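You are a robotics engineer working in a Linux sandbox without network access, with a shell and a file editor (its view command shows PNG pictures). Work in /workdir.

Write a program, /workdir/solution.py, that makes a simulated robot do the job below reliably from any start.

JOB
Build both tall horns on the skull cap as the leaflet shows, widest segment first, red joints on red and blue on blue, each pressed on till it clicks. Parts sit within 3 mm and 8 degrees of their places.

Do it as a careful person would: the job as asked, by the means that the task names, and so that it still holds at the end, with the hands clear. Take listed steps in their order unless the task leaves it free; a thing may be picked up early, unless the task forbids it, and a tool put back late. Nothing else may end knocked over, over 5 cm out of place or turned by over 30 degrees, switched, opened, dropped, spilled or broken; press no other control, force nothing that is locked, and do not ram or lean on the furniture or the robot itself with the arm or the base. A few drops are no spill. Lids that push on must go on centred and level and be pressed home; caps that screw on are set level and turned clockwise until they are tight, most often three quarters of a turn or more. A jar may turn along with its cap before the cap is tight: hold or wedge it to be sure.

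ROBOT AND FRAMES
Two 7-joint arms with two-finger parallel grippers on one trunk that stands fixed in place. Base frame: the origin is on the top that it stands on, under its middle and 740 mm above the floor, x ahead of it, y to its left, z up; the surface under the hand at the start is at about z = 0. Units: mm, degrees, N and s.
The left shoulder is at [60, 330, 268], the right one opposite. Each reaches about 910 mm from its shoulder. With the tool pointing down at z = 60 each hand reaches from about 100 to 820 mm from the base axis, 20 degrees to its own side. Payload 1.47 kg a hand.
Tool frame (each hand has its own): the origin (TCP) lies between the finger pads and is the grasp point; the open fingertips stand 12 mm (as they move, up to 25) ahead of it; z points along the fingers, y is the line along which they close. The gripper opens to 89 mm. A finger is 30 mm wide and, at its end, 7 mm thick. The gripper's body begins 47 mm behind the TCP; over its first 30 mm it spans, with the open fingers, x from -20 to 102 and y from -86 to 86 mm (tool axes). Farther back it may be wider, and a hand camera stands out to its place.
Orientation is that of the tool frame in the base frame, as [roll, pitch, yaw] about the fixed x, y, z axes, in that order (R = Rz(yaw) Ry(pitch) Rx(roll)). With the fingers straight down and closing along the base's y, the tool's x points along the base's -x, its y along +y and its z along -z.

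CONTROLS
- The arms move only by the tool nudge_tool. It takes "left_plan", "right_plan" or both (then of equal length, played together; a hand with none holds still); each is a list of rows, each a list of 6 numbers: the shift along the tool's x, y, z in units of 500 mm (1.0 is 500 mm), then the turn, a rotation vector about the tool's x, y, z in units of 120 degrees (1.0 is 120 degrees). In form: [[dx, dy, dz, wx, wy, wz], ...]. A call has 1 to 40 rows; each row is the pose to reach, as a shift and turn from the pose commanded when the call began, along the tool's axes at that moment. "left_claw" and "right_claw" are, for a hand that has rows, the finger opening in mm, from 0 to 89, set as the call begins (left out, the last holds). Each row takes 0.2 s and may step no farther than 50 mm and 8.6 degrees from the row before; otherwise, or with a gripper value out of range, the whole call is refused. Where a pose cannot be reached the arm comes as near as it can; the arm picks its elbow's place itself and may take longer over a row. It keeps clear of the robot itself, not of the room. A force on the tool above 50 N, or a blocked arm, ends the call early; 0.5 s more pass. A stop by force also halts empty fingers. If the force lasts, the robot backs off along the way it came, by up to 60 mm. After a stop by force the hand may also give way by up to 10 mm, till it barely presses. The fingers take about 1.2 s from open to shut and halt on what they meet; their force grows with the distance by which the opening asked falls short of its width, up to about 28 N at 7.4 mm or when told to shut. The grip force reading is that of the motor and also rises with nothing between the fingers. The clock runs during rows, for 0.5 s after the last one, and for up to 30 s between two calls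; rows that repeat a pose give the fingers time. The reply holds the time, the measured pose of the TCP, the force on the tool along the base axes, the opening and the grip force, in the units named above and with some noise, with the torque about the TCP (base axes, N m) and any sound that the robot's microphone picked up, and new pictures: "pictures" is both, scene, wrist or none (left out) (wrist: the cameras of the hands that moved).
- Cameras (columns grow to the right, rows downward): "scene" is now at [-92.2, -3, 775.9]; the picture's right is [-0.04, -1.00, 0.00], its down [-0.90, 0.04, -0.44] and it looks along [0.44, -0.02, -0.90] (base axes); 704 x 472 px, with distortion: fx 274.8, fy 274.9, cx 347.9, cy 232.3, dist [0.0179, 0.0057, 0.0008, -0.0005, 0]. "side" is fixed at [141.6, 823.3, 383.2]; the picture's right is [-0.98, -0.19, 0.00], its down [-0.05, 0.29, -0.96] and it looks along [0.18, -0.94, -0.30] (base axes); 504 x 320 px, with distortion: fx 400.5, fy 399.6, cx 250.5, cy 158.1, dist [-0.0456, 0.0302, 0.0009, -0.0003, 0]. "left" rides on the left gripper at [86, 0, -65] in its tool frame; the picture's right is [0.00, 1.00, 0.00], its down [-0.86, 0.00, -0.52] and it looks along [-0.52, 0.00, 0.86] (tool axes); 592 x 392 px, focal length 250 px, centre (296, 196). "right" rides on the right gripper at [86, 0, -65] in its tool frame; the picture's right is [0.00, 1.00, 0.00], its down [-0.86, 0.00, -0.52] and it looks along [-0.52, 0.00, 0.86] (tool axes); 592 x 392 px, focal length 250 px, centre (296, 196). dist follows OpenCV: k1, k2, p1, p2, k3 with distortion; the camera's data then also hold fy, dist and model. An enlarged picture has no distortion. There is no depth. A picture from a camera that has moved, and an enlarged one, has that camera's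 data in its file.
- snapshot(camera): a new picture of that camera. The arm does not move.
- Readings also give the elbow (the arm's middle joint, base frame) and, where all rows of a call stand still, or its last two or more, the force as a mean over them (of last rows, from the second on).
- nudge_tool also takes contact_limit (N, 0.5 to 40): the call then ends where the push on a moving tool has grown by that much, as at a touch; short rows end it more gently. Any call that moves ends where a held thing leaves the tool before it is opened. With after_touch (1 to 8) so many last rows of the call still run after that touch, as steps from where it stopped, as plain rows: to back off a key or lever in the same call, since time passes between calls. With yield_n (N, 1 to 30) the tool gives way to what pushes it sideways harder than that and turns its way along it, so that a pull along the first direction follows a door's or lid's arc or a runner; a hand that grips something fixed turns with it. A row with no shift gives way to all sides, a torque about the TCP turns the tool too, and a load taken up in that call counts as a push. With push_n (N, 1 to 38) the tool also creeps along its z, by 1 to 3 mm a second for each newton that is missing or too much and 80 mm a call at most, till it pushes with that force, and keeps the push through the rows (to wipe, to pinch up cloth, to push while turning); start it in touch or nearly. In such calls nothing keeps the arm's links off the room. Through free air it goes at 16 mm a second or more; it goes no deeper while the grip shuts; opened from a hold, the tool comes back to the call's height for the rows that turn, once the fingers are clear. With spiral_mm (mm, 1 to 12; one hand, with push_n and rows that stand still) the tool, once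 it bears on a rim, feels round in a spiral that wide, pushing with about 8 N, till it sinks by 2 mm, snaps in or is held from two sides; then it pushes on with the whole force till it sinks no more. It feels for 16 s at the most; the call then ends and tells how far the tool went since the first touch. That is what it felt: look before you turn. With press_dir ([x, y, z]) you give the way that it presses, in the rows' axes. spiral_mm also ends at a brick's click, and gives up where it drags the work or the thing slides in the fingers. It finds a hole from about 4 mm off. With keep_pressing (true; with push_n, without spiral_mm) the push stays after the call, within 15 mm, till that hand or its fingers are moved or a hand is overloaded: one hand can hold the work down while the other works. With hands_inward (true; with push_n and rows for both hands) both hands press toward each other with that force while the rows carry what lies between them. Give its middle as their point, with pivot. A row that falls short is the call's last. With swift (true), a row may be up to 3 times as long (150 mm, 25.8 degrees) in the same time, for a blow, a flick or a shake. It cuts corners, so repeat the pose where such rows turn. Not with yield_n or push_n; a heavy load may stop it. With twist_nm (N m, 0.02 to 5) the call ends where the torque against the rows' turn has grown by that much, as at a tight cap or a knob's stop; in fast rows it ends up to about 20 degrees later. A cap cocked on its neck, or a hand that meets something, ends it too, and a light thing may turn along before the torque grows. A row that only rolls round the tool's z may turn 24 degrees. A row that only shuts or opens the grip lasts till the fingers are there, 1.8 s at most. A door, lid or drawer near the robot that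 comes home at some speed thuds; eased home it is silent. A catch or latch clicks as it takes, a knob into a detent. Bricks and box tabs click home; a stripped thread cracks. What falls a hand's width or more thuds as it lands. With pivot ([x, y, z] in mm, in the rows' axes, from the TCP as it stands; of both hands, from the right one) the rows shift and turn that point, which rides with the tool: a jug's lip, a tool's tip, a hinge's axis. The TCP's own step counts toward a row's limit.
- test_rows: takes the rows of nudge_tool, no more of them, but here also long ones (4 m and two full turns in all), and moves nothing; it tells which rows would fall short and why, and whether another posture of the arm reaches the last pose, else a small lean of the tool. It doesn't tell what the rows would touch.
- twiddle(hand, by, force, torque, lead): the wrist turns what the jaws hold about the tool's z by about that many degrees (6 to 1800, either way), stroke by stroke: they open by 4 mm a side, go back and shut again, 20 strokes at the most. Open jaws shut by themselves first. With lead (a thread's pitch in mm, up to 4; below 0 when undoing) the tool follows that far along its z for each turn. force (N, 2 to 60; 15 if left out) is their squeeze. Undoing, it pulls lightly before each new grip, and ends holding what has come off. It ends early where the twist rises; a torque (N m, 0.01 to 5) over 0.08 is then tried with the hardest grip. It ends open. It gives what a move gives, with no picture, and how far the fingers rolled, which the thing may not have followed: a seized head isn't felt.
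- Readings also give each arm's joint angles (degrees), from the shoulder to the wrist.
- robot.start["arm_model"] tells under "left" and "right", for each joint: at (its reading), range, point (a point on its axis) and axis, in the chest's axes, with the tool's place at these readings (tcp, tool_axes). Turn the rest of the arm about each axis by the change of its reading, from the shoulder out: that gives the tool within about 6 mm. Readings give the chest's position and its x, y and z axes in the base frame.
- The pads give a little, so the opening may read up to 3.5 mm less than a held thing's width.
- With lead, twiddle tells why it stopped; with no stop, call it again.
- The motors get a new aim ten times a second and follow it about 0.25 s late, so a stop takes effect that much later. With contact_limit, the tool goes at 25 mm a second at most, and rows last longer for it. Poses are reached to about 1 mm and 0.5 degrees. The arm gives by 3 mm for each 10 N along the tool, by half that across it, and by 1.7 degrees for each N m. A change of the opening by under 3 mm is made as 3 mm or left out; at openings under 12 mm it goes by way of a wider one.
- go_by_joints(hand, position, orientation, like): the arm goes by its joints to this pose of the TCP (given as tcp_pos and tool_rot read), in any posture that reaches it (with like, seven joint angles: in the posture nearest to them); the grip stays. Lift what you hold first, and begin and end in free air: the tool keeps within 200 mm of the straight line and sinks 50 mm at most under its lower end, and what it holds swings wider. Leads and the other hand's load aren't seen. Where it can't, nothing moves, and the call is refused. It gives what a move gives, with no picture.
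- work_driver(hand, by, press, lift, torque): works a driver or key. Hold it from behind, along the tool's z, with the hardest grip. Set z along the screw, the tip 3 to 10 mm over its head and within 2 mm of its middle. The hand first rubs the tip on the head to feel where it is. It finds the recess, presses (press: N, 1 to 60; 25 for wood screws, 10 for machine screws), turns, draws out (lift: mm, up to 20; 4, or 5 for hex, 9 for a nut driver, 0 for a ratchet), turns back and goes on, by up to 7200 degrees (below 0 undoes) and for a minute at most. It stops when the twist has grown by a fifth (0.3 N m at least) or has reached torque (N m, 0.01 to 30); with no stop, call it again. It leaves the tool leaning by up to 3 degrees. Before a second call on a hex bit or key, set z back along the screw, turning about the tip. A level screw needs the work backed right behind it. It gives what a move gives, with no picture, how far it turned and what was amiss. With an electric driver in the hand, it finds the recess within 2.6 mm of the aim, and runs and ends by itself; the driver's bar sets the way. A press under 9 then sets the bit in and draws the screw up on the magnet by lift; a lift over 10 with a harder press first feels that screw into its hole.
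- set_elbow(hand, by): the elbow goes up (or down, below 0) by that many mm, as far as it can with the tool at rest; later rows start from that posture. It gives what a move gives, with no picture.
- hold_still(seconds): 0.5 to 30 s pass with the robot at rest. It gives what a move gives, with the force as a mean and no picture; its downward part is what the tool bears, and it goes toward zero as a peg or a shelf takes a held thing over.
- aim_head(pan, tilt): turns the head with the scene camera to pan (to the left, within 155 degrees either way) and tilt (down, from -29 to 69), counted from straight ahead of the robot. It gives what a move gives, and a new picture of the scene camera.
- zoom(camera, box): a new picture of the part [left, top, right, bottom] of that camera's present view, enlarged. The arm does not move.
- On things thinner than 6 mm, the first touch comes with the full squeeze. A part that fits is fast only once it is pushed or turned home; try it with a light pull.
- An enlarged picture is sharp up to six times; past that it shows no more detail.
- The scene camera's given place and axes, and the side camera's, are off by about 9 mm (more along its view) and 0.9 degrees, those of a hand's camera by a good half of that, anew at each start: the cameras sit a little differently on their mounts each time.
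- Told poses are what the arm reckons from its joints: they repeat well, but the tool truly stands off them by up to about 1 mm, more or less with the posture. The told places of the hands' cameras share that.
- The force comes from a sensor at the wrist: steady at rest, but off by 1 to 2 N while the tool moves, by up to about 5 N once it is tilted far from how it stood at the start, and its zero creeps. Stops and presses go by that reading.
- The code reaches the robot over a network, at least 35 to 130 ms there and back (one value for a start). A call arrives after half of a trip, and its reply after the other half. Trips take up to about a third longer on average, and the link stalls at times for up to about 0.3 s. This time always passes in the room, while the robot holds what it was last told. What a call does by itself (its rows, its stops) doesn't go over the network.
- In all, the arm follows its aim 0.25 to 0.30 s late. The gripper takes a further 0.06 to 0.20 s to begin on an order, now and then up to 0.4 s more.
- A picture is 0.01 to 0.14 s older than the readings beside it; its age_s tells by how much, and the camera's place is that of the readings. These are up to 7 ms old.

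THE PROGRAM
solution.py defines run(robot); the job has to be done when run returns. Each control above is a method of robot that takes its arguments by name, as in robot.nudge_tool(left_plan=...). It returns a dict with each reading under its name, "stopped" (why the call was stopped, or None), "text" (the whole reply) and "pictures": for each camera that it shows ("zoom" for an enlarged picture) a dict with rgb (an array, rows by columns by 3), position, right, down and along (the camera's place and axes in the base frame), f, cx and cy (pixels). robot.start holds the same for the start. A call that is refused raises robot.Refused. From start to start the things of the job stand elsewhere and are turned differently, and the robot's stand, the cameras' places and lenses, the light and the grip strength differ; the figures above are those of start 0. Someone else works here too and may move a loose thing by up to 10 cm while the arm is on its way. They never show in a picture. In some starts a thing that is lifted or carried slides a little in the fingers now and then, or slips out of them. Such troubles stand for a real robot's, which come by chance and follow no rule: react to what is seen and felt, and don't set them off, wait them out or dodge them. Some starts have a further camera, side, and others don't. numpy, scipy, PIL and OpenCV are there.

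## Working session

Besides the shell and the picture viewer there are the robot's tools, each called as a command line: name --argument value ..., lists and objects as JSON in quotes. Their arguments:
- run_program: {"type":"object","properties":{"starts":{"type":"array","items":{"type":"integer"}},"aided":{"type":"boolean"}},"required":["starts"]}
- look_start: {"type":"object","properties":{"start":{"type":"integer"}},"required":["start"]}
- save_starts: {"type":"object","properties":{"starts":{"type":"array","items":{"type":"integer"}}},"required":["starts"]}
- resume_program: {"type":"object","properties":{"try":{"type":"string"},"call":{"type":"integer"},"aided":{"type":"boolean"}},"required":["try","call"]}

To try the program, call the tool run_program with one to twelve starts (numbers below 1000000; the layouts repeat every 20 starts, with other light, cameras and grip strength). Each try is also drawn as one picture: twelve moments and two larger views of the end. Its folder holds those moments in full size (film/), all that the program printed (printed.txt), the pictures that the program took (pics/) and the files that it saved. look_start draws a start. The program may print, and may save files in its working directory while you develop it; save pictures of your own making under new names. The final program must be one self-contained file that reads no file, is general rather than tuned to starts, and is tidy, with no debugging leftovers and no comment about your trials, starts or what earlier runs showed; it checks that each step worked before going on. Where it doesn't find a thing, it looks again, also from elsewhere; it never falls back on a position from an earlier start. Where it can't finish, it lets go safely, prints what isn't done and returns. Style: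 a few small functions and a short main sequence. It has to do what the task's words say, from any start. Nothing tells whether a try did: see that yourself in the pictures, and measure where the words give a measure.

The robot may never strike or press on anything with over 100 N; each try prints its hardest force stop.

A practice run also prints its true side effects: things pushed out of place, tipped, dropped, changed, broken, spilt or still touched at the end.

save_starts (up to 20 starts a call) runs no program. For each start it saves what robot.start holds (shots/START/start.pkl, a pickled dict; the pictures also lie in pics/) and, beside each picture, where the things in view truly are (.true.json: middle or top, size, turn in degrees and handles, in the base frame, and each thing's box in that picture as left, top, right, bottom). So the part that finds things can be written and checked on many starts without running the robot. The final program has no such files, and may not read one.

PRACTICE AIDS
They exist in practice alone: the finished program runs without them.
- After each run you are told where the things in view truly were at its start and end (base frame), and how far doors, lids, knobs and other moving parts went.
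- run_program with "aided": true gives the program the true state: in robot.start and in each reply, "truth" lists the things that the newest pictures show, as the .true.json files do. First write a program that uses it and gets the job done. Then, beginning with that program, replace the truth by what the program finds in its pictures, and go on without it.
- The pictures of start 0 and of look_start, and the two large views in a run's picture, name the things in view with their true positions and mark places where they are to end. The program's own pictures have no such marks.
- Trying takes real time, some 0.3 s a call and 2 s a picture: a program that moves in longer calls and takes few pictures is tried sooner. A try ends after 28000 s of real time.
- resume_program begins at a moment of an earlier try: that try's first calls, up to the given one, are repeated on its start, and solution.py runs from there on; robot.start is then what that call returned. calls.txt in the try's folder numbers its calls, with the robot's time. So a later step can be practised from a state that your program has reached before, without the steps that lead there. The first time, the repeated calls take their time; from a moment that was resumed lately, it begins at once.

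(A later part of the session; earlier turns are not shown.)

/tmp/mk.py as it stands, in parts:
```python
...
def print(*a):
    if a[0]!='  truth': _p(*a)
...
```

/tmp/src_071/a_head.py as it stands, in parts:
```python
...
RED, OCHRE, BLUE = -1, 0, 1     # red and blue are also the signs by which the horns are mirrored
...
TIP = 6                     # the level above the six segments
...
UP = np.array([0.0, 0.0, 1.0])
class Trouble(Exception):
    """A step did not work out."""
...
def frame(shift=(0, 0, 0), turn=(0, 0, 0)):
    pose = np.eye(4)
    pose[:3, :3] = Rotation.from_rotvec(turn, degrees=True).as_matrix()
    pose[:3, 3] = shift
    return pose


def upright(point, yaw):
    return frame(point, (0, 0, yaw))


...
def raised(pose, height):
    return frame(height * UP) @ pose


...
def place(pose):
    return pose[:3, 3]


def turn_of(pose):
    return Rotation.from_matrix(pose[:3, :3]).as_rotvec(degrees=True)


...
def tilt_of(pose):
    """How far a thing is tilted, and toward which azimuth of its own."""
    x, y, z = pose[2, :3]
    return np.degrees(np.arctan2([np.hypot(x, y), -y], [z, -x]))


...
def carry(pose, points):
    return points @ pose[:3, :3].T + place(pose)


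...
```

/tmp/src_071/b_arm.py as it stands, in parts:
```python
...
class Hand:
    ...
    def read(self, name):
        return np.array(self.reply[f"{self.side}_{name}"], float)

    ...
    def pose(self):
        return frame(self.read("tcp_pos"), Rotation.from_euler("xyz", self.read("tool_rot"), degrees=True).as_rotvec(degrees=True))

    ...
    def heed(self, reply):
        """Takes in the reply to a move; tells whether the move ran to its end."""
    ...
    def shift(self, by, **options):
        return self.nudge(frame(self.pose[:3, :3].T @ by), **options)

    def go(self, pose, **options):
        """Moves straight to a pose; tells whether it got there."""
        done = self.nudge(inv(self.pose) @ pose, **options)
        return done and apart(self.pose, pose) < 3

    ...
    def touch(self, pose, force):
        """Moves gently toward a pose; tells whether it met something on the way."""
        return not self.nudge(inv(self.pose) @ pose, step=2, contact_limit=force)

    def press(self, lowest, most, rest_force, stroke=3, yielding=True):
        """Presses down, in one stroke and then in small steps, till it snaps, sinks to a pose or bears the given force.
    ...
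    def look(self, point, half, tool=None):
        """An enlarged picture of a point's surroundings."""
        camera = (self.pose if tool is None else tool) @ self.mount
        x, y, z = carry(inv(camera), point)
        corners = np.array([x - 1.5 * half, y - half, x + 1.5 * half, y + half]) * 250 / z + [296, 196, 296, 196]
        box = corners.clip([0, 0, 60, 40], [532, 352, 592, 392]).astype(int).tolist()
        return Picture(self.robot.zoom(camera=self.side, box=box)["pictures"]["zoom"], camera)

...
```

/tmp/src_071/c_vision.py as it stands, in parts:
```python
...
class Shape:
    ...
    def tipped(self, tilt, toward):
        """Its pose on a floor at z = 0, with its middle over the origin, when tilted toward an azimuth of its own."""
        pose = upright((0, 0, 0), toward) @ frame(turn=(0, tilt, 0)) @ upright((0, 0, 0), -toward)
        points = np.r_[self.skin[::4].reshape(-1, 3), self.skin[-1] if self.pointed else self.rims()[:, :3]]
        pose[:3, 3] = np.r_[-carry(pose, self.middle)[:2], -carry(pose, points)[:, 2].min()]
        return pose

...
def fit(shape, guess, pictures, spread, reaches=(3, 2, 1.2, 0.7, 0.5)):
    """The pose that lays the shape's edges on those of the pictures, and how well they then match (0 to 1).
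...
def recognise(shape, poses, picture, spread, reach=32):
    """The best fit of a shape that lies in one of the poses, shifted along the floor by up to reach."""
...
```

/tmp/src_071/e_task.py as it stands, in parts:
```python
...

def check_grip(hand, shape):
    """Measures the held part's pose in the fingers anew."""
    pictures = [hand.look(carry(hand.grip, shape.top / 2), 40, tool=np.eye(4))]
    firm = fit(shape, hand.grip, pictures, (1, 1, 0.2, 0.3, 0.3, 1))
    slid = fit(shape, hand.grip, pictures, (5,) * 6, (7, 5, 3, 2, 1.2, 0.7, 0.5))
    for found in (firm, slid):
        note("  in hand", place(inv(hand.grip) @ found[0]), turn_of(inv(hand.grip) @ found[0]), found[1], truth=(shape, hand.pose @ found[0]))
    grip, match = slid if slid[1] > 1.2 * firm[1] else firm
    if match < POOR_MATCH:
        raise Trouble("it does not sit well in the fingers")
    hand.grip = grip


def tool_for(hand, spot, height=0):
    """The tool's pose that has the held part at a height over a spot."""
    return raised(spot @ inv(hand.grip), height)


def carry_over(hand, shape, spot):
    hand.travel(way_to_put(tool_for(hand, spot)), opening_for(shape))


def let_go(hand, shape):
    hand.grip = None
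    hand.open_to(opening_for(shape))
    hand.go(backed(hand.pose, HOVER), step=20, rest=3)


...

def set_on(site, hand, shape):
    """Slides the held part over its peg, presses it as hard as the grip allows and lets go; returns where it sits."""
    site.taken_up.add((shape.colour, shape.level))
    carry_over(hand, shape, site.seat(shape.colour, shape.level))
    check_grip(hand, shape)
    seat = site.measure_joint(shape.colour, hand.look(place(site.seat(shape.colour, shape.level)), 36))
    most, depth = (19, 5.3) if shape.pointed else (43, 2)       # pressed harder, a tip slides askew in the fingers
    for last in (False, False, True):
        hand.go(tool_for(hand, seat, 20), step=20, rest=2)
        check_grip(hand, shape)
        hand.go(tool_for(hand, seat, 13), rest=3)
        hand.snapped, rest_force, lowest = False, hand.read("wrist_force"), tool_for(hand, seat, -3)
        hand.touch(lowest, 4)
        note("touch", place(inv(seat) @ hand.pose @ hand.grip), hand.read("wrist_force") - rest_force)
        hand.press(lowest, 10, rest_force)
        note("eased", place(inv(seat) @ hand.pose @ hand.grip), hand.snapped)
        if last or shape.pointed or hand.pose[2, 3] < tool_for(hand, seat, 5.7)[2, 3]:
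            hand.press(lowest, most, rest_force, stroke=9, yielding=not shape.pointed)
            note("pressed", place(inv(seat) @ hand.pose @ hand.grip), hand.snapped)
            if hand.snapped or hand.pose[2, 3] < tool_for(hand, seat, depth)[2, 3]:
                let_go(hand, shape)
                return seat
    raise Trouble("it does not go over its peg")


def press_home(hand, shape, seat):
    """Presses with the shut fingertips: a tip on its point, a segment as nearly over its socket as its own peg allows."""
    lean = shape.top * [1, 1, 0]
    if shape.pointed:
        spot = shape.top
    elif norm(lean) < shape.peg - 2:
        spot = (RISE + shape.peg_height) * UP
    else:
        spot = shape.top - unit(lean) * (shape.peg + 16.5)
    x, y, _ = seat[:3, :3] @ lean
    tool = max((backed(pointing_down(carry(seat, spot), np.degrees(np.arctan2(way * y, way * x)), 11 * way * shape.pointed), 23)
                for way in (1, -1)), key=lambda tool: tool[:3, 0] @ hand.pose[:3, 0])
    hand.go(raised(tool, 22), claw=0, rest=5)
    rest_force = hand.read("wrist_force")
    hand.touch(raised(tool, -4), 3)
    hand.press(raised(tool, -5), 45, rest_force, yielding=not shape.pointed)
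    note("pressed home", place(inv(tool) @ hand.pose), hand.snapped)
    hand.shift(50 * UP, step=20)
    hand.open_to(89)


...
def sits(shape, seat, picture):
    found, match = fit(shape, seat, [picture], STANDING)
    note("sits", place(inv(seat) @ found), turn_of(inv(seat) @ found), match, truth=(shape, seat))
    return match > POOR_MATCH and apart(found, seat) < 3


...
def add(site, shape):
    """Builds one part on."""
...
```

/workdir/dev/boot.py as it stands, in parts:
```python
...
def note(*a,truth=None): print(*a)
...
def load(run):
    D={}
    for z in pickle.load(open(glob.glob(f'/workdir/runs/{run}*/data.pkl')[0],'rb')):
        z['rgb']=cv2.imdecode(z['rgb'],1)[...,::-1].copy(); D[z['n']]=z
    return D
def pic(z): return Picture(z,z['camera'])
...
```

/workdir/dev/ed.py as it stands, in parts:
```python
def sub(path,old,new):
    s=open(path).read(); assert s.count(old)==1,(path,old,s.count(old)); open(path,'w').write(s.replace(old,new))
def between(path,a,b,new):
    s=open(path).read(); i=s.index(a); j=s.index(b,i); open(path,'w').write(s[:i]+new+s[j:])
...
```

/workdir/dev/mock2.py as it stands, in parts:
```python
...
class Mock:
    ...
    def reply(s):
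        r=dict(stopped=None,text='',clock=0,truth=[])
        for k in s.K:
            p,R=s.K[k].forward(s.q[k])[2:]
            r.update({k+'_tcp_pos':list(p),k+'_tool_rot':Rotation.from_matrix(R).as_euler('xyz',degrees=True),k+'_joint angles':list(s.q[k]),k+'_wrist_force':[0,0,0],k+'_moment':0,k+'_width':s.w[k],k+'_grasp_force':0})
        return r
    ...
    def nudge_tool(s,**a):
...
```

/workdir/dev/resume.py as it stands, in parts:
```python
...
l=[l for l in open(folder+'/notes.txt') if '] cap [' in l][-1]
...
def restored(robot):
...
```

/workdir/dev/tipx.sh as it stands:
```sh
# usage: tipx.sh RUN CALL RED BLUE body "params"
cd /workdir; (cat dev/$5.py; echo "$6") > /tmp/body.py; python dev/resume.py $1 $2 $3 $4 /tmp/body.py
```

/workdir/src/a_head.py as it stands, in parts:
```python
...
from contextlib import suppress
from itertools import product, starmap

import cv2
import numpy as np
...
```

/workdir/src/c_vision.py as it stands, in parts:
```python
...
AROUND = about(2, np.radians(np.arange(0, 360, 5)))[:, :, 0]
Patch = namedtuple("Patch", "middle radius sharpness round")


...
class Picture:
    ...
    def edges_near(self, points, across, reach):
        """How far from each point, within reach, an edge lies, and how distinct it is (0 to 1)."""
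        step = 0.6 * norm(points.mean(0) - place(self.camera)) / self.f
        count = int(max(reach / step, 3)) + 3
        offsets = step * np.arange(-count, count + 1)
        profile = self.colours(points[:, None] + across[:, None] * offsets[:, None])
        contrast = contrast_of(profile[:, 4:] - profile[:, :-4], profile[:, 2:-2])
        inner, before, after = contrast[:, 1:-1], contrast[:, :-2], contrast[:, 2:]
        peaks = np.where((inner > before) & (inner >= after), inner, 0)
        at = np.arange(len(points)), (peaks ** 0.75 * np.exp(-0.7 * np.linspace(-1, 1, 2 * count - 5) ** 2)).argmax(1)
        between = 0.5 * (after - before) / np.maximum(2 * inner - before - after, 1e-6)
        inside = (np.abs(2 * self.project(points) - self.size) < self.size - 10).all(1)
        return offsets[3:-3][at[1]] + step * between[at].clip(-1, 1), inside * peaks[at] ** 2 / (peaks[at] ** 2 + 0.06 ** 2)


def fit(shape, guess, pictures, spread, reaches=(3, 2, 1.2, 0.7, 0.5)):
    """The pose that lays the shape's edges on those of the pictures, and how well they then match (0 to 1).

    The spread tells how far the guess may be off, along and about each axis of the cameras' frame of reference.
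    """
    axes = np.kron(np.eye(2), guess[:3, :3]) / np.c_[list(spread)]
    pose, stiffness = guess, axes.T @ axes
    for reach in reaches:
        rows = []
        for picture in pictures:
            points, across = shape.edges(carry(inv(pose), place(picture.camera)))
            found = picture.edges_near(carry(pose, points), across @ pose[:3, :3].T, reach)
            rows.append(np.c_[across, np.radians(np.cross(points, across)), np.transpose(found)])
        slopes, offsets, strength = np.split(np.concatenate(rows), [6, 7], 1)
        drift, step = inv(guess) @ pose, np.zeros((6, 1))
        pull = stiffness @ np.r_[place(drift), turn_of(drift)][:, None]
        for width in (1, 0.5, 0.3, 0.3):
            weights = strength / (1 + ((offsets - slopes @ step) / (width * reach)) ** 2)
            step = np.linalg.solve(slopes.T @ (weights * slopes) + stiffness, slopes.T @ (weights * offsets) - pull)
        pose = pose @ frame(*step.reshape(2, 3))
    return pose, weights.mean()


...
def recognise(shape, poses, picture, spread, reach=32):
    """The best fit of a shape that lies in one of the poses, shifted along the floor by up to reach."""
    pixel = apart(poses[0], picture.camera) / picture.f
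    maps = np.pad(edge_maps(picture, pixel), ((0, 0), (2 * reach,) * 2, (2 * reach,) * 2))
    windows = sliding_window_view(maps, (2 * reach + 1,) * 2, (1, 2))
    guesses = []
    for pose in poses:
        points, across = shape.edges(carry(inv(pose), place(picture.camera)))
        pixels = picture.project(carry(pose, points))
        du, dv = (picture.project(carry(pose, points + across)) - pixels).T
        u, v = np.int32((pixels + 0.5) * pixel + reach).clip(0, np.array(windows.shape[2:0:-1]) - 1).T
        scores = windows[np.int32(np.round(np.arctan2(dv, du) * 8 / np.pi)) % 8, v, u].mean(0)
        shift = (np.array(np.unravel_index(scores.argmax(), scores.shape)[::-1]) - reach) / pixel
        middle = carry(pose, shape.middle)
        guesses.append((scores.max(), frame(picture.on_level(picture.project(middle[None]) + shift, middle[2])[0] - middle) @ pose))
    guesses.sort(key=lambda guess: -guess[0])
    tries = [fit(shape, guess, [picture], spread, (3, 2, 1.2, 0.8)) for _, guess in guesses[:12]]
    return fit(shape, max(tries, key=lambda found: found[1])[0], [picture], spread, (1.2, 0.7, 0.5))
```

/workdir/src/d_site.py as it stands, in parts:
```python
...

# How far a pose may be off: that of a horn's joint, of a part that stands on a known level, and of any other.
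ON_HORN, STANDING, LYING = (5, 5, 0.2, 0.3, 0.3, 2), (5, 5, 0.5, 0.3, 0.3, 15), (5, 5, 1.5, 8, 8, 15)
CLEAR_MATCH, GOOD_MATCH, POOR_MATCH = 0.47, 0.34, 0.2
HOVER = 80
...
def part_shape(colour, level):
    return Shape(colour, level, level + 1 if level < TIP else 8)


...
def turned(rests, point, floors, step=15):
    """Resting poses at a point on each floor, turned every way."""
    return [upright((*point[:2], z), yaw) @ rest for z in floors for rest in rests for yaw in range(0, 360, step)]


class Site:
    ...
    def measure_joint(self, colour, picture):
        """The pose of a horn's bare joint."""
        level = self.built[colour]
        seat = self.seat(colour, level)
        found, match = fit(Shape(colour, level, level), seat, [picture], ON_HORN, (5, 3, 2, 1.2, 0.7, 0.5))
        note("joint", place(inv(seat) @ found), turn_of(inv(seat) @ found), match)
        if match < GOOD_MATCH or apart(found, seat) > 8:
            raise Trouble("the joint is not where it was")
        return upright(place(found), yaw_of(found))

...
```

resume_program --try "071_start314" --call 731

```text
start 314: the program ran to its end; ended at 1152 s after 102 calls; force stops 0; side effects: th red6 is still touched; picture: runs/072_start314/film.png
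truly, at the start (base frame, mm): red-jointed horn segment middle [365.0, 230.0, 27.0], turned -81.0 degrees; red-jointed horn segment middle [274.0, 281.0, 27.0], turned -62.0 degrees; red-jointed horn segment middle [194.0, 164.0, 27.0], turned -71.0 degrees; red-jointed horn segment middle [363.0, 320.0, 26.0], turned -109.0 degrees; red-jointed horn segment middle [195.0, 254.0, 26.0], turned -104.0 degrees; red-jointed horn segment middle [361.0, 144.0, 26.0], turned -64.0 degrees; red-jointed horn tip middle [283.0, 183.0, 36.0], turned -125.0 degrees; blue-jointed horn segment middle [275.0, -300.0, 27.0], turned -67.0 degrees; blue-jointed horn segment middle [361.0, -161.0, 27.0], turned -69.0 degrees; blue-jointed horn segment middle [361.0, -339.0, 27.0], turned -92.0 degrees; blue-jointed horn segment middle [278.0, -210.0, 26.0], turned -104.0 degrees; blue-jointed horn segment middle [366.0, -255.0, 26.0], turned -105.0 degrees; blue-jointed horn segment middle [194.0, -274.0, 26.0], turned -107.0 degrees; blue-jointed horn tip middle [200.0, -181.0, 36.0], turned -94.0 degrees; tall horn leaflet middle [552.0, -79.0, 133.0], turned -88.0 degrees; skull cap middle [260.0, -10.0, 37.0], turned -90.0 degrees
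truly, at the end (base frame, mm): red-jointed horn segment middle [261.0, 36.0, 73.0], turned -89.0 degrees; red-jointed horn segment middle [262.0, 39.0, 100.0], turned -90.0 degrees; red-jointed horn segment middle [265.0, 47.0, 127.0], turned -91.0 degrees; red-jointed horn segment middle [269.0, 57.0, 153.0], turned -89.0 degrees; red-jointed horn segment middle [275.0, 70.0, 180.0], turned -89.0 degrees; red-jointed horn segment middle [282.0, 81.0, 207.0], turned -90.0 degrees; red-jointed horn tip middle [290.0, 89.0, 254.0], turned -90.0 degrees; blue-jointed horn segment middle [261.0, -56.0, 73.0], turned -90.0 degrees; blue-jointed horn segment middle [262.0, -60.0, 100.0], turned -91.0 degrees; blue-jointed horn segment middle [265.0, -67.0, 127.0], turned -91.0 degrees; blue-jointed horn segment middle [269.0, -78.0, 153.0], turned -90.0 degrees; blue-jointed horn segment middle [275.0, -90.0, 180.0], turned -89.0 degrees; blue-jointed horn segment middle [282.0, -101.0, 207.0], turned -89.0 degrees; blue-jointed horn tip middle [201.0, -181.0, 36.0], turned -94.0 degrees; skull cap middle [261.0, -10.0, 37.0], turned -90.0 degrees; tall horn board middle [281.0, -10.0, 5.0], turned -90.0 degrees
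tool for firm [ 288.7   88.3  243.6] [-179.9   -0.  -151.6]
(-1.6,-1.7)>(-1.6,-1.7) z8.0 | (-0.6,-1.9)>(-0.7,-1.9) z7.6 | (0.4,-1.5)>(0.3,-1.3) z7.5 | (0.6,-1.5)>(0.5,-1.8) z7.4 | (2.1,-1.6)>(1.8,-1.6) z7.6
(-2.0,-1.5)>(-2.2,-0.8) z8.0 | (-0.9,-0.7)>(-1.1,-0.9) z7.7 | (0.1,-0.8)>(0.1,-1.0) z7.5 | (0.8,-0.2)>(0.8,-1.0) z7.6 | (0.7,-0.1)>(1.8,-0.3) z7.5
(-1.3,0.1)>(-1.1,0.1) z7.9 | (-1.0,-0.0)>(-1.0,-0.2) z7.6 | (-0.1,-0.1)>(0.3,-0.2) z7.7 | (1.0,0.0)>(0.9,-0.1) z7.4 | (1.8,0.9)>(1.9,-0.3) z7.8
(-2.3,0.9)>(-2.1,0.4) z7.9 | (-0.8,0.5)>(-1.1,0.0) z7.5 | (0.0,0.4)>(-0.0,1.4) z7.9 | (1.0,0.2)>(0.7,-0.1) z7.6 | (2.2,0.9)>(1.9,0.7) z7.5
(-1.7,1.9)>(-1.9,1.1) z7.9 | (-0.7,1.6)>(-0.6,1.5) z7.9 | (0.2,2.7)>(0.1,1.5) z7.8 | (1.1,0.9)>(1.0,1.4) z7.5 | (1.0,1.7)>(1.3,1.4) z7.8
[ 0.5 -0.6 -1.7] [-0.1 -0.2  0.4] 0.5127726939513699
calls 102 clock 1151.9
```

```bash
cd /workdir && cat > dev/probe2.py <<'E'
def run(robot):
    site=restored(robot); hand=site.hands[1]; shape=part_shape(RED,6)
    seat=site.seat(RED,6)@frame((-0.3,-1.1,0)); slid=inv(hand.pose)@raised(seat,13)
    firm=slid@inv(frame((0.9,-1.1,-1.5),(-1.5,-0.7,0.1)))
    hand.grip=firm
    def state(name):
        p=inv(seat)@hand.pose@hand.grip
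        print(name,place(p),turn_of(p),'F',hand.read('wrist_force'),hand.snapped,[l for l in hand.reply['text'].split('\n') if not l.startswith(('left_','right_','clock','chest','head'))])
    def wiggle(name,rows,push):
        rows=np.array(rows,float)
        hand.heed(robot.nudge_tool(left_plan=(rows/[500,500,500,120,120,120]).tolist(),push_n=push,pivot=place(hand.grip).tolist())); state(name)
    a=np.arange(1,25)*np.pi/4; z=0*a; fade=np.r_[np.ones(22),0.5,0]
    KIND=dict(still=np.c_[z,z,z,z,z,z],yaw=np.c_[z,z,z,z,z,5*np.sin(a)],circle=np.c_[np.cos(a)*fade,np.sin(a)*fade,z,z,z,z],rock=np.c_[z,z,z,3*np.cos(a)*fade,3*np.sin(a)*fade,z])
    for kind,push in PLAN:
        s=seat@frame(OFF)
        hand.go(tool_for(hand,s,11),rest=3,step=6); hand.go(tool_for(hand,s,9),rest=3)
        wiggle(f'{kind} {push}',KIND[kind],push)
        if hand.snapped: break
        hand.shift(14*UP,step=4); state('   out')
        p=[hand.look(carry(hand.grip, shape.top / 2), 40, tool=np.eye(4))]
        f,m=fit(shape, hand.grip, p, (5,) * 6, (7, 5, 3, 2, 1.2, 0.7, 0.5)); print('   grip',place(inv(firm)@f),turn_of(inv(firm)@f),m)
E
sh dev/tipx.sh 071_start314 731 6 6 probe2 "OFF=(0,0,0); PLAN=[('still',5),('yaw',5),('circle',5),('rock',5),('still',9),('yaw',9),('circle',9)]"
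```

```text
(no output)
```

resume_program --try "071_start314" --call 731

```text
start 314: the program ran to its end; ended at 1071 s after 36 calls; force stops 0; side effects: th red6 is still touched; picture: runs/073_start314/film.png
truly, at the start (base frame, mm): red-jointed horn segment middle [365.0, 230.0, 27.0], turned -81.0 degrees; red-jointed horn segment middle [274.0, 281.0, 27.0], turned -62.0 degrees; red-jointed horn segment middle [194.0, 164.0, 27.0], turned -71.0 degrees; red-jointed horn segment middle [363.0, 320.0, 26.0], turned -109.0 degrees; red-jointed horn segment middle [195.0, 254.0, 26.0], turned -104.0 degrees; red-jointed horn segment middle [361.0, 144.0, 26.0], turned -64.0 degrees; red-jointed horn tip middle [283.0, 183.0, 36.0], turned -125.0 degrees; blue-jointed horn segment middle [275.0, -300.0, 27.0], turned -67.0 degrees; blue-jointed horn segment middle [361.0, -161.0, 27.0], turned -69.0 degrees; blue-jointed horn segment middle [361.0, -339.0, 27.0], turned -92.0 degrees; blue-jointed horn segment middle [278.0, -210.0, 26.0], turned -104.0 degrees; blue-jointed horn segment middle [366.0, -255.0, 26.0], turned -105.0 degrees; blue-jointed horn segment middle [194.0, -274.0, 26.0], turned -107.0 degrees; blue-jointed horn tip middle [200.0, -181.0, 36.0], turned -94.0 degrees; tall horn leaflet middle [552.0, -79.0, 133.0], turned -88.0 degrees; skull cap middle [260.0, -10.0, 37.0], turned -90.0 degrees
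truly, at the end (base frame, mm): red-jointed horn segment middle [261.0, 36.0, 73.0], turned -89.0 degrees; red-jointed horn segment middle [262.0, 39.0, 100.0], turned -90.0 degrees; red-jointed horn segment middle [265.0, 46.0, 127.0], turned -91.0 degrees; red-jointed horn segment middle [269.0, 57.0, 153.0], turned -89.0 degrees; red-jointed horn segment middle [275.0, 70.0, 180.0], turned -89.0 degrees; red-jointed horn segment middle [282.0, 81.0, 207.0], turned -90.0 degrees; red-jointed horn tip middle [292.0, 88.0, 258.0], turned -90.0 degrees; blue-jointed horn segment middle [261.0, -56.0, 73.0], turned -90.0 degrees; blue-jointed horn segment middle [262.0, -60.0, 100.0], turned -91.0 degrees; blue-jointed horn segment middle [265.0, -67.0, 127.0], turned -91.0 degrees; blue-jointed horn segment middle [269.0, -78.0, 153.0], turned -90.0 degrees; blue-jointed horn segment middle [275.0, -90.0, 180.0], turned -89.0 degrees; blue-jointed horn segment middle [282.0, -101.0, 207.0], turned -89.0 degrees; blue-jointed horn tip middle [201.0, -181.0, 36.0], turned -94.0 degrees; skull cap middle [261.0, -10.0, 37.0], turned -90.0 degrees; tall horn board middle [281.0, -10.0, 5.0], turned -90.0 degrees
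still 5 [-0.8  0.2  6.8] [-0.3  0.1 -0.1] F [ 1.   0.2  3.3] False ["left joints allow a turn about the tool's z of: [60.0, -240.0]"]
   out [-0.4  0.2 18.6] [-0.2  0.   0. ] F [ 0.3  0.  -0.3] False ["left joints allow a turn about the tool's z of: [60.0, -240.0]"]
   grip [ 0.9 -1.3 -1.9] [-1.7 -0.6  0.2] 0.543183058586056
yaw 5 [-0.5 -1.4  6.2] [ 0.2  0.1 -0.1] F [ 0.3  1.2  4.8] False ["left joints allow a turn about the tool's z of: [60.0, -260.0]"]
   out [ 0.2 -0.1 17.3] [ 0.4  0.1  0. ] F [-0.1  0.5 -0.2] False ["left joints allow a turn about the tool's z of: [70.0, -260.0]"]
   grip [ 0.9 -1.2 -1.8] [-1.6 -0.6  0.2] 0.5316339229188585
circle 5 [-0.6 -0.6  6.1] [ 0.   0.3  0. ] F [ 0.2  0.4  5.3] False ["left joints allow a turn about the tool's z of: [70.0, -260.0]"]
   out [  0.4   0.4  17.7] [ 0.2  0.1  0. ] F [ 0.1  0.2 -0.2] False ["left joints allow a turn about the tool's z of: [70.0, -260.0]"]
   grip [ 0.9 -1.2 -1.9] [-1.6 -0.6  0.1] 0.5213586788387918
rock 5 [-1.1 -1.2  6.6] [-0.3  0.2 -0.3] F [-0.2  1.9  5.2] False ["left joints allow a turn about the tool's z of: [70.0, -270.0]"]
   out [-0.4  0.  17.4] [-0.1  0.1 -0.2] F [-0.3  0.7 -0.5] False ["left joints allow a turn about the tool's z of: [70.0, -270.0]"]
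   grip [ 0.9 -1.2 -1.9] [-1.5 -0.5 -0. ] 0.5227411279718145
still 9 [-0.7 -1.8  6.1] [ 0.1  0.2 -0.2] F [ 0.7  2.2  8. ] False ["left joints allow a turn about the tool's z of: [70.0, -280.0]"]
   out [-0.1 -0.4 15. ] [ 0.4 -0.  -0.2] F [ 0.2  0.5 -0.5] False ["left joints allow a turn about the tool's z of: [70.0, -280.0]"]
   grip [ 0.8 -1.  -1.7] [-1.2 -0.4  0.1] 0.5149837137389881
yaw 9 [-0.3 -1.5  5.6] [-0.3  0.4  0.1] F [ 0.5  1.4  8.6] False ["left joints allow a turn about the tool's z of: [70.0, -280.0]"]
   out [ 0.3 -0.  14.2] [ 0.   0.3  0.1] F [ 0.6  0.  -0.4] False ["left joints allow a turn about the tool's z of: [70.0, -280.0]"]
   grip [ 0.7 -0.9 -1.7] [-1.  -0.4  0.1] 0.5185698401313844
circle 9 [-0.  -0.9  5.8] [-0.6  0.4  0.1] F [-0.6  1.1  9. ] False ["left joints allow a turn about the tool's z of: [70.0, -290.0]"]
   out [ 0.5 -0.3 14.3] [-0.4  0.2  0.1] F [ 0.4  0.1 -0.5] False ["left joints allow a turn about the tool's z of: [70.0, -280.0]"]
   grip [ 0.8 -1.1 -1.8] [-1.2 -0.5  0.2] 0.512165640543763
calls 36 clock 1071.1
```

```bash
cd /workdir && cat > dev/probe3.py <<'E'
def run(robot):
    site=restored(robot); hand=site.hands[1]; shape=part_shape(RED,6)
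    seat=site.seat(RED,6)@frame((-0.3,-1.1,0)); slid=inv(hand.pose)@raised(seat,13)
    firm=slid@inv(frame((0.9,-1.1,-1.5),(-1.5,-0.7,0.1)))
    hand.grip=firm; G=firm
    def state(name):
        p=inv(seat)@hand.pose@G
        T=[u for u in robot.robot.snapshot(camera='left').get('truth',[]) if 'red-jointed' in u['name'] and u['centre'][2]>200]
        print(name,place(p),'F',hand.read('wrist_force'),'M',hand.read('moment')*100,hand.snapped,[(u['centre'],u.get('tilt'),u['foot_top_z'],u['yaw']) for u in T])
        return T
    s=seat@frame(OFF)
    hand.go(tool_for(hand,s,11),rest=3,step=6); hand.go(tool_for(hand,s,9),rest=3); print(state('free'))
    for push in PLAN:
        hand.heed(robot.nudge_tool(left_plan=[[0]*6]*12,push_n=push)); state(push)
        if hand.snapped: break
E
sh dev/tipx.sh 071_start314 731 6 6 probe3 "OFF=(0.2,-0.9,0); PLAN=[2,5,9,13,17,21,25,29,33]"
```

```text
(no output)
```

resume_program --try "071_start314" --call 731 --aided true

```text
start 314: the program ran to its end; ended at 1029 s after 20 calls; force stops 0; side effects: th red6 is still touched; picture: runs/074_start314/film.png
truly, at the start (base frame, mm): red-jointed horn segment middle [365.0, 230.0, 27.0], turned -81.0 degrees; red-jointed horn segment middle [274.0, 281.0, 27.0], turned -62.0 degrees; red-jointed horn segment middle [194.0, 164.0, 27.0], turned -71.0 degrees; red-jointed horn segment middle [363.0, 320.0, 26.0], turned -109.0 degrees; red-jointed horn segment middle [195.0, 254.0, 26.0], turned -104.0 degrees; red-jointed horn segment middle [361.0, 144.0, 26.0], turned -64.0 degrees; red-jointed horn tip middle [283.0, 183.0, 36.0], turned -125.0 degrees; blue-jointed horn segment middle [275.0, -300.0, 27.0], turned -67.0 degrees; blue-jointed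 horn segment middle [361.0, -161.0, 27.0], turned -69.0 degrees; blue-jointed horn segment middle [361.0, -339.0, 27.0], turned -92.0 degrees; blue-jointed horn segment middle [278.0, -210.0, 26.0], turned -104.0 degrees; blue-jointed horn segment middle [366.0, -255.0, 26.0], turned -105.0 degrees; blue-jointed horn segment middle [194.0, -274.0, 26.0], turned -107.0 degrees; blue-jointed horn tip middle [200.0, -181.0, 36.0], turned -94.0 degrees; tall horn leaflet middle [552.0, -79.0, 133.0], turned -88.0 degrees; skull cap middle [260.0, -10.0, 37.0], turned -90.0 degrees
truly, at the end (base frame, mm): red-jointed horn segment middle [262.0, 35.0, 73.0], turned -89.0 degrees; red-jointed horn segment middle [263.0, 39.0, 100.0], turned -90.0 degrees; red-jointed horn segment middle [266.0, 46.0, 127.0], turned -91.0 degrees; red-jointed horn segment middle [270.0, 57.0, 153.0], turned -90.0 degrees; red-jointed horn segment middle [277.0, 70.0, 180.0], turned -90.0 degrees; red-jointed horn segment middle [284.0, 80.0, 207.0], turned -90.0 degrees; red-jointed horn tip middle [296.0, 88.0, 243.0], turned -90.0 degrees; blue-jointed horn segment middle [262.0, -57.0, 73.0], turned -90.0 degrees; blue-jointed horn segment middle [262.0, -60.0, 100.0], turned -91.0 degrees; blue-jointed horn segment middle [265.0, -67.0, 127.0], turned -91.0 degrees; blue-jointed horn segment middle [269.0, -78.0, 153.0], turned -90.0 degrees; blue-jointed horn segment middle [275.0, -91.0, 180.0], turned -89.0 degrees; blue-jointed horn segment middle [282.0, -101.0, 207.0], turned -89.0 degrees; blue-jointed horn tip middle [201.0, -182.0, 36.0], turned -94.0 degrees; skull cap middle [262.0, -11.0, 37.0], turned -90.0 degrees; tall horn board middle [281.0, -10.0, 5.0], turned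 -90.0 degrees
free [ 0.4 -0.9  9.4] F [ 0.  -0.2 -0.4] M [ 4.  4.  3.] False [([282.0, 81.0, 207.0], 0, [190.0, 225.0], -90.0), ([293.0, 88.0, 253.0], 0, [226.0, 280.0], -90.0)]
[{'name': 'red-jointed horn segment', 'centre': [282.0, 81.0, 207.0], 'size': [35.0, 33.0, 35.0], 'yaw': -90.0, 'tilt': 0, 'foot_top_z': [190.0, 225.0]}, {'name': 'red-jointed horn tip', 'centre': [293.0, 88.0, 253.0], 'size': [23.0, 32.0, 54.0], 'yaw': -90.0, 'tilt': 0, 'foot_top_z': [226.0, 280.0]}]
2 [-0.1 -1.4  7.2] F [ 0.1  0.2  2.1] M [ 2.  9.  2.] False [([282.0, 81.0, 207.0], 0, [190.0, 225.0], -90.0), ([293.0, 88.0, 251.0], 0, [224.0, 278.0], -90.0)]
5 [-0.1 -1.6  6.5] F [-0.1  0.8  4.8] M [-1.  6.  2.] False [([282.0, 81.0, 207.0], 1, [189.0, 225.0], -90.0), ([293.0, 88.0, 250.0], 0, [223.0, 277.0], -90.0)]
9 [-0.5 -1.8  6.1] F [ 0.   2.2  9.3] M [ 4.  7.  3.] False [([283.0, 81.0, 207.0], 1, [189.0, 225.0], -90.0), ([294.0, 87.0, 250.0], 0, [223.0, 277.0], -90.0)]
13 [-0.7 -2.4  5.8] F [-1.5  3.4 13.8] M [ 13.  15.   1.] False [([283.0, 81.0, 207.0], 1, [189.0, 225.0], -90.0), ([294.0, 87.0, 250.0], 0, [223.0, 277.0], -90.0)]
17 [-0.3 -2.3  4.4] F [-2.7  5.4 17.3] M [ 12.  18.   1.] False [([283.0, 81.0, 207.0], 1, [189.0, 225.0], -90.0), ([294.0, 88.0, 248.0], 0, [221.0, 275.0], -90.0)]
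21 [-0.5 -2.6  3.9] F [-2.9  7.1 21. ] M [ 18.  14.   0.] False [([284.0, 80.0, 207.0], 1, [189.0, 225.0], -90.0), ([295.0, 87.0, 248.0], 0, [221.0, 275.0], -90.0)]
25 [-0.6 -3.7  3. ] F [-4.4  8.3 25.3] M [ 16.  21.   0.] False [([284.0, 80.0, 207.0], 2, [189.0, 225.0], -90.0), ([295.0, 87.0, 247.0], 0, [220.0, 274.0], -90.0)]
29 [-0.7 -3.5 -1.4] F [-4.5 10.  29.5] M [16. 20. -2.] True [([284.0, 80.0, 207.0], 2, [189.0, 225.0], -90.0), ([296.0, 88.0, 243.0], 2, [215.0, 270.0], -90.0)]
calls 11 clock 1028.6
```

```bash
cd /workdir && cat > dev/inhand2.py <<'E'
exec(open('/workdir/dev/boot.py').read())
import re
out=[]
num=lambda s:np.array(re.findall(r'-?\d+\.?\d*',s),float)
for folder in sorted(glob.glob('/workdir/runs/07[01]_*')):
    run=folder.split('/')[-1]; D=load(run); poses={}; last=None
    for l in open(folder+'/log.txt'):
        m=re.match(r'(\d+) (nudge_tool|go_by_joints).*-> [\d.]+ \[([^\]]*)\] \[([^\]]*)\]',l)
        if m: last=frame(num(m[3]),Rotation.from_euler('xyz',num(m[4]),degrees=True).as_rotvec(degrees=True))
        m=re.match(r'(\d+) zoom',l)
        if m: poses[int(m[1])]=last
    grip=None
    for l in open(folder+'/notes.txt'):
        m=re.match(r'\[(\d+)\] PART (\d) (-?1)',l)
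        if m: lv=(int(m[3]),int(m[2]))
        m=re.match(r'\[(\d+)\] pick (\w+) between the fingers \[([^\]]*)\] ([-\d.]+)',l)
        if m: grip=inv(poses[int(m[1])])@upright(num(m[3]),float(m[4])); seen=set(); rec=dict(run=run,lv=lv,grip=grip,z=[],side=m[2]); out.append(rec)
        m=re.match(r'\[(\d+)\]   in hand',l)
        if m and int(m[1]) not in seen and len(seen)<3: seen.add(int(m[1])); rec['z'].append(D[int(m[1])])
pickle.dump(out,open('/tmp/inhand2.pkl','wb')); print(len(out))
E
export OMP_NUM_THREADS=1 OPENBLAS_NUM_THREADS=1; python3 dev/inhand2.py
cat > /tmp/t3.py <<'E'
exec(open('/workdir/dev/boot.py').read())
R=pickle.load(open('/tmp/inhand2.pkl','rb'))
mode=sys.argv[1]
old=contrast_of
if mode=='flat':
    from scipy.ndimage import uniform_filter1d
    def contrast_of(change,colour): return old(change,uniform_filter1d(colour,13,axis=1,mode='nearest'))
rows={}
for r in R:
    if not r['z'] or tilt_of(r['grip'])[0]<140: continue
    shape=part_shape(*r['lv']); p=[pic(r['z'][0])]
    firm=fit(shape,r['grip'],p,(1,1,0.2,0.3,0.3,1)); slid=fit(shape,r['grip'],p,(5,)*6,(7,5,3,2,1.2,0.7,0.5))
    rows.setdefault(r['lv'],[]).append(np.r_[place(firm[0])-place(r['grip']),place(slid[0])-place(r['grip']),turn_of(slid[0]@inv(r['grip'])),slid[1]/firm[1],firm[1]])
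for k in sorted(rows,key=lambda k:k[::-1]):
    a=np.array(rows[k]); print(mode,k,len(a),'firm',np.median(a,0)[:3],'slid',np.median(a,0)[3:6],'turn',np.median(a,0)[6:9],'sd',(1.48*np.median(np.abs(a-np.median(a,0)),0))[3:6],'ratio',np.percentile(a[:,9],[50,90]),'%.2f'%np.median(a[:,10]))
E
(python3 /tmp/t3.py old > /tmp/o1.txt & python3 /tmp/t3.py flat > /tmp/o2.txt; wait); cat /tmp/o1.txt /tmp/o2.txt
```

```text
253
old (-1, 0) 18 firm [0.15 0.21 0.06] slid [-0.01  0.17  0.25] turn [ 0.02  0.29 -0.01] sd [0.26 0.41 0.17] ratio [1.11 1.19] 0.58
old (1, 0) 18 firm [-0.03 -0.    0.04] slid [-0.32 -0.03  0.28] turn [0.04 0.15 0.21] sd [0.29 0.35 0.23] ratio [1.09 1.13] 0.52
old (-1, 1) 18 firm [-0.07  0.03  0.03] slid [-0.21  0.08  0.18] turn [-0.12  0.24  0.12] sd [0.31 0.52 0.17] ratio [1.07 1.18] 0.59
old (1, 1) 18 firm [ 0.17 -0.05 -0.04] slid [ 0.26 -0.07 -0.24] turn [ 0.17 -0.09 -0.17] sd [0.24 0.42 0.19] ratio [1.07 1.14] 0.53
old (-1, 2) 18 firm [-0.09  0.05  0.02] slid [-0.23 -0.03  0.22] turn [0.25 0.13 0.28] sd [0.25 0.63 0.24] ratio [1.09 1.16] 0.55
old (1, 2) 18 firm [0.05 0.15 0.05] slid [-0.22  0.17  0.36] turn [-0.08  0.16  0.1 ] sd [0.34 0.43 0.15] ratio [1.11 1.2 ] 0.52
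old (-1, 3) 18 firm [-0.08 -0.01  0.03] slid [-0.27 -0.06  0.14] turn [ 0.05  0.24 -0.04] sd [0.2  0.53 0.12] ratio [1.06 1.13] 0.61
old (1, 3) 18 firm [-0.02  0.04 -0.01] slid [ 0.01 -0.01 -0.02] turn [0.06 0.27 0.45] sd [0.35 0.42 0.26] ratio [1.07 1.13] 0.52
old (-1, 4) 18 firm [-0.13 -0.01 -0.  ] slid [-0.29 -0.03  0.12] turn [-0.16  0.21 -0.01] sd [0.39 0.47 0.34] ratio [1.06 1.2 ] 0.58
old (1, 4) 18 firm [-0.05 -0.02  0.01] slid [-0.11 -0.06  0.09] turn [0.19 0.14 0.09] sd [0.25 0.49 0.19] ratio [1.06 1.2 ] 0.59
old (-1, 5) 18 firm [-0.22 -0.07  0.01] slid [-0.52 -0.05  0.32] turn [ 0.25  0.18 -0.49] sd [0.26 0.36 0.23] ratio [1.03 1.14] 0.56
old (1, 5) 18 firm [-0.01 -0.34  0.01] slid [-6.64 -0.33  2.97] turn [-0.58 -3.63  0.55] sd [4.6  0.91 2.41] ratio [0.74 1.07] 0.53
old (-1, 6) 18 firm [-0.09  0.27  0.01] slid [-0.94  0.28  0.76] turn [ 0.03 -1.2  -0.22] sd [0.67 0.52 0.56] ratio [1.16 1.33] 0.51
old (1, 6) 18 firm [-0.19  0.13  0.  ] slid [-0.85  0.11  0.49] turn [-0.02 -1.05  0.19] sd [0.3  0.64 0.23] ratio [1.07 1.15] 0.55
flat (-1, 0) 18 firm [0.16 0.21 0.05] slid [0.06 0.18 0.15] turn [0.02 0.27 0.01] sd [0.27 0.4  0.17] ratio [1.09 1.14] 0.62
flat (1, 0) 18 firm [-0.04 -0.01  0.03] slid [-0.24 -0.03  0.2 ] turn [0.06 0.16 0.29] sd [0.27 0.36 0.23] ratio [1.08 1.15] 0.54
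flat (-1, 1) 18 firm [-0.14  0.05  0.01] slid [-0.07  0.06  0.05] turn [-0.1   0.25 -0.04] sd [0.25 0.52 0.13] ratio [1.04 1.13] 0.63
flat (1, 1) 18 firm [ 0.2  -0.06 -0.05] slid [ 0.36 -0.07 -0.27] turn [ 0.12  0.09 -0.09] sd [0.21 0.43 0.18] ratio [1.06 1.16] 0.55
flat (-1, 2) 18 firm [-0.11  0.05  0.  ] slid [-0.19 -0.1   0.05] turn [0.26 0.03 0.37] sd [0.38 0.57 0.25] ratio [1.05 1.12] 0.60
flat (1, 2) 18 firm [0.02 0.14 0.03] slid [-0.1   0.18  0.17] turn [-0.05  0.09  0.09] sd [0.3  0.41 0.11] ratio [1.05 1.14] 0.59
flat (-1, 3) 18 firm [-0.08 -0.01 -0.01] slid [-0.11 -0.02 -0.03] turn [ 0.07  0.08 -0.03] sd [0.2  0.59 0.12] ratio [1.01 1.09] 0.66
flat (1, 3) 18 firm [ 0.02  0.04 -0.02] slid [ 0.19 -0.02 -0.12] turn [0.01 0.27 0.56] sd [0.35 0.42 0.21] ratio [1.08 1.17] 0.56
flat (-1, 4) 18 firm [-0.14 -0.01 -0.03] slid [-0.11 -0.03 -0.17] turn [-0.12  0.08 -0.02] sd [0.36 0.48 0.24] ratio [1.06 1.21] 0.61
flat (1, 4) 18 firm [-0.03 -0.02 -0.01] slid [-0.01 -0.06 -0.03] turn [ 0.15 -0.08  0.08] sd [0.35 0.5  0.19] ratio [1.03 1.16] 0.63
flat (-1, 5) 18 firm [-0.19 -0.09 -0.01] slid [-0.26 -0.04 -0.05] turn [ 0.21  0.   -0.52] sd [0.28 0.33 0.18] ratio [1.02 1.08] 0.61
flat (1, 5) 18 firm [-0.02 -0.34 -0.01] slid [-7.37 -0.38  3.31] turn [-0.47 -3.61  0.76] sd [4.54 1.17 1.93] ratio [0.71 1.06] 0.57
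flat (-1, 6) 18 firm [ 0.01  0.27 -0.  ] slid [-0.2   0.25  0.08] turn [-0.04 -0.76 -0.23] sd [0.69 0.58 0.71] ratio [1.09 1.19] 0.56
flat (1, 6) 18 firm [-0.17  0.11 -0.02] slid [-0.17  0.04 -0.23] turn [ 0.04 -0.6   0.27] sd [0.3  0.69 0.34] ratio [1.04 1.06] 0.58
```

```bash
cd /workdir && cat dev/ed.py && python3 - <<'E'
exec(open('/workdir/dev/ed.py').read())
sub(C,"contrast = contrast_of(profile[:, 4:] - profile[:, :-4], profile[:, 2:-2])",
"level = cv2.blur(profile[:, 2:-2], (17, 1), borderType=cv2.BORDER_REPLICATE)      # else edges shift to their dark side\n        contrast = contrast_of(profile[:, 4:] - profile[:, :-4], level)")
E
export OMP_NUM_THREADS=1 OPENBLAS_NUM_THREADS=1
cat > /tmp/t4.py <<'E'
exec(open('/workdir/dev/boot.py').read())
R=pickle.load(open(sys.argv[1],'rb'))
for r in R:
    shape=part_shape(*r['lv']); p=pic(r['z'])
    new=[fit(shape,f,[p],sp,(1.2,0.7,0.5))[1] for (f,_),sp in zip(r['res'],(STANDING,LYING))]
    pose=r['res'][int(0.78*new[1]>new[0])][0]; board=r['res'][0][0][2,3]
    alike = [(-shape.colour, TIP)] if shape.pointed else [(shape.colour, level) for level in range(TIP) if abs(level - shape.level) == 1]
    rivals = [recognise(rival, turned([rival.tipped(0, 0)], carry(pose, shape.middle), [board]), p, STANDING, 10)[1] for rival in starmap(part_shape, alike)]
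    print(r['run'],r['n'],*r['lv'],'%.2f %.2f'%(r['res'][0][1],r['res'][1][1]),'%.2f %.2f %.2f'%(*new,max(rivals)),flush=True)
E
(python3 /tmp/t4.py /tmp/id1.pkl > /tmp/o1.txt & python3 /tmp/t4.py /tmp/id2.pkl > /tmp/o2.txt; wait); python3 /tmp/t3.py new | tail -4
cat /tmp/o1.txt /tmp/o2.txt > /tmp/o.txt; python3 - <<'E'
import numpy as np
L=[l.split() for l in open('/tmp/o.txt')]; a=np.array([l[4:] for l in L],float)
st=a[:,2]>0.78*a[:,3]; best=np.maximum(a[:,2],0.78*a[:,3]); ok=(best>0.34)&(best>a[:,4])
print('standing accepted: old/new',np.percentile(a[st&ok,0],[0,5,50]),np.percentile(a[st&ok,2],[0,5,50]),'ratio lying',np.percentile((a[:,3]/a[:,2])[st&ok],[50,95,100]))
for l,s,o,b,x in zip(L,st,ok,best,a):
    if not(s and o) or b<0.44 or b<1.25*x[4] or x[3]>x[2]: print(*l,'stand' if s else 'lying','OK' if o else 'no')
E
```

```text
def sub(path,old,new):
    s=open(path).read(); assert s.count(old)==1,(path,old,s.count(old)); open(path,'w').write(s.replace(old,new))
def between(path,a,b,new):
    s=open(path).read(); i=s.index(a); j=s.index(b,i); open(path,'w').write(s[:i]+new+s[j:])
A,B,C,D,E=['/workdir/src/'+f+'.py' for f in ('a_head','b_arm','c_vision','d_site','e_task')]
new (-1, 5) 18 firm [-0.18 -0.09 -0.01] slid [-0.23 -0.05 -0.1 ] turn [ 0.21 -0.01 -0.5 ] sd [0.27 0.33 0.2 ] ratio [1.02 1.08] 0.61
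new (1, 5) 18 firm [-0.01 -0.34 -0.01] slid [-6.91 -0.38  3.14] turn [-0.5  -3.41  0.78] sd [5.13 1.1  1.91] ratio [0.7  1.06] 0.57
new (-1, 6) 18 firm [ 0.02  0.27 -0.01] slid [-0.12  0.26 -0.02] turn [-0.05 -0.7  -0.23] sd [0.65 0.58 0.71] ratio [1.07 1.17] 0.56
new (1, 6) 18 firm [-0.16  0.11 -0.02] slid [-0.07  0.04 -0.32] turn [ 0.07 -0.53  0.26] sd [0.29 0.68 0.4 ] ratio [1.04 1.08] 0.57
standing accepted: old/new [0.31  0.464 0.55 ] [0.37  0.504 0.59 ] ratio lying [0.60714286 0.77900943 0.87755102]
070_start307 164 -1 0 0.26 0.29 0.26 0.31 0.59 stand no
070_start307 177 -1 0 0.25 0.29 0.26 0.29 0.58 stand no
054_start109 231 -1 2 0.31 0.30 0.37 0.28 0.20 stand OK
054_start109 350 -1 3 0.22 0.64 0.21 0.66 0.25 lying OK
055_start112 8 1 6 0.46 0.68 0.47 0.69 0.36 lying OK
055_start112 25 1 6 0.38 0.64 0.37 0.63 0.37 lying OK
058_start4 47 -1 6 0.37 0.36 0.38 0.36 0.56 stand no
058_start4 61 -1 6 0.40 0.36 0.41 0.36 0.64 stand noTraceback (most recent call last):
  File "/tmp/t4.py", line 2, in <module>
    R=pickle.load(open(sys.argv[1],'rb'))
                  ~~~~^^^^^^^^^^^^^^^^^^
FileNotFoundError: [Errno 2] No such file or directory: '/tmp/id1.pkl'
```

```bash
cd /workdir && python3 - <<'E'
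exec(open('/workdir/dev/ed.py').read())
between(E,"def check_grip(","def tool_for(",'''def check_grip(hand, shape):
    """Measures the held part's pose in the fingers anew."""
    pictures = [hand.look(carry(hand.grip, shape.top / 2), 40, tool=np.eye(4))]
    firm = fit(shape, hand.grip, pictures, IN_GRIP)
    slid = max((fit(shape, hand.grip, pictures, SLID, wide + REACHES) for wide in ((), (7, 5))), key=match_of)
    note("  in hand", place(inv(hand.grip) @ firm[0]), turn_of(inv(hand.grip) @ firm[0]), firm[1])
    note("  in hand", place(inv(hand.grip) @ slid[0]), turn_of(inv(hand.grip) @ slid[0]), slid[1])
    grip, match = slid if match_of(slid) > 1.2 * match_of(firm) else firm
    if match < POOR_MATCH:
        raise Trouble("it does not sit well in the fingers")
    hand.grip = grip


''')
between(E,"def set_on(","def press_home(",'''def height_over(hand, seat):
    return (hand.pose @ hand.grip)[2, 3] - seat[2, 3]


def slide_on(hand, shape, seat, force):
    """Slides the held part over its peg and presses it with up to a force; tells whether it is deep enough on to stay."""
    hand.go(tool_for(hand, seat, 20), step=20, rest=2)
    check_grip(hand, shape)
    hand.go(tool_for(hand, seat, 13), rest=3)
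    hand.snapped, rest_force, lowest = False, hand.read("wrist_force"), tool_for(hand, seat, -3)
    hand.touch(lowest, 4)
    note("touch", place(inv(seat) @ hand.pose @ hand.grip), hand.read("wrist_force") - rest_force)
    enough = min(height_over(hand, seat) - 2, 5.3) if shape.pointed else 2      # a tip's joint is tight all the way
    hand.press(lowest, 10, rest_force)
    note("eased", place(inv(seat) @ hand.pose @ hand.grip), hand.snapped)
    if force > 10 and (shape.pointed or height_over(hand, seat) < 5.7):
        hand.press(lowest, force, rest_force, stroke=9, yielding=not shape.pointed)
        note("pressed", place(inv(seat) @ hand.pose @ hand.grip), hand.snapped)
    if not hand.snapped:
        check_grip(hand, shape)
        note("depth", height_over(hand, seat), enough)
    return hand.snapped or height_over(hand, seat) < enough


def set_on(site, hand, shape):
    """Puts the held part on its peg, as far as the grip allows, and lets go; returns where it sits."""
    site.taken_up.add((shape.colour, shape.level))
    carry_over(hand, shape, site.seat(shape.colour, shape.level))
    check_grip(hand, shape)
    seat = site.measure_joint(shape.colour, hand.look(place(site.seat(shape.colour, shape.level)), 36))
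    forces = (19, 23, 27) if shape.pointed else (43, 43, 43)       # pressed harder, a tip slides askew in the fingers
    if not any(slide_on(hand, shape, seat, force) for force in forces):
        raise Trouble("it does not go over its peg")
    let_go(hand, shape)
    return seat


''')
sub(C,"def fit(shape, guess, pictures, spread, reaches=(3, 2, 1.2, 0.7, 0.5)):","def fit(shape, guess, pictures, spread, reaches=REACHES):")
sub(C,'''Patch = namedtuple("Patch", "middle radius sharpness round")
''','''REACHES = (3, 2, 1.2, 0.7, 0.5)     # how far the rounds of a fit search for edges
Patch = namedtuple("Patch", "middle radius sharpness round")
match_of = itemgetter(1)
''')
sub(C,"max(tries, key=lambda found: found[1])[0]","max(tries, key=match_of)[0]")
sub(A,"from itertools import product, starmap\n","from itertools import product, starmap\nfrom operator import itemgetter\n")
sub(D,"[picture], ON_HORN, (5, 3, 2, 1.2, 0.7, 0.5))","[picture], ON_HORN, (5, *REACHES))")
sub(D,'''# How far a pose may be off: that of a horn's joint, of a part that stands on a known level, and of any other.
ON_HORN, STANDING, LYING = (5, 5, 0.2, 0.3, 0.3, 2), (5, 5, 0.5, 0.3, 0.3, 15), (5, 5, 1.5, 8, 8, 15)
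''','''# How far a pose may be off: that of a horn's joint, of a part on a known level, and of a part in the fingers.
ON_HORN = (5, 5, 0.2, 0.3, 0.3, 2)
STANDING, LYING = (5, 5, 0.5, 0.3, 0.3, 15), (5, 5, 1.5, 8, 8, 15)
IN_GRIP, SLID = (1, 1, 0.2, 0.3, 0.3, 1), (5, 5, 5, 5, 5, 5)
''')
E
git -C /workdir status 2>/dev/null | head -1; grep -n "last" src/e_task.py
```

```text
122:        last = fit(shape, part, pictures[-1:], STANDING, (0.5,))[1]
123:        note("pick", hand.side, stage, place(part), yaw_of(part), tilt_of(part), match, last, truth=(shape, part))
124:        if last < (GOOD_MATCH if stage == "high" else POOR_MATCH) or apart(part, before) > 5:
```

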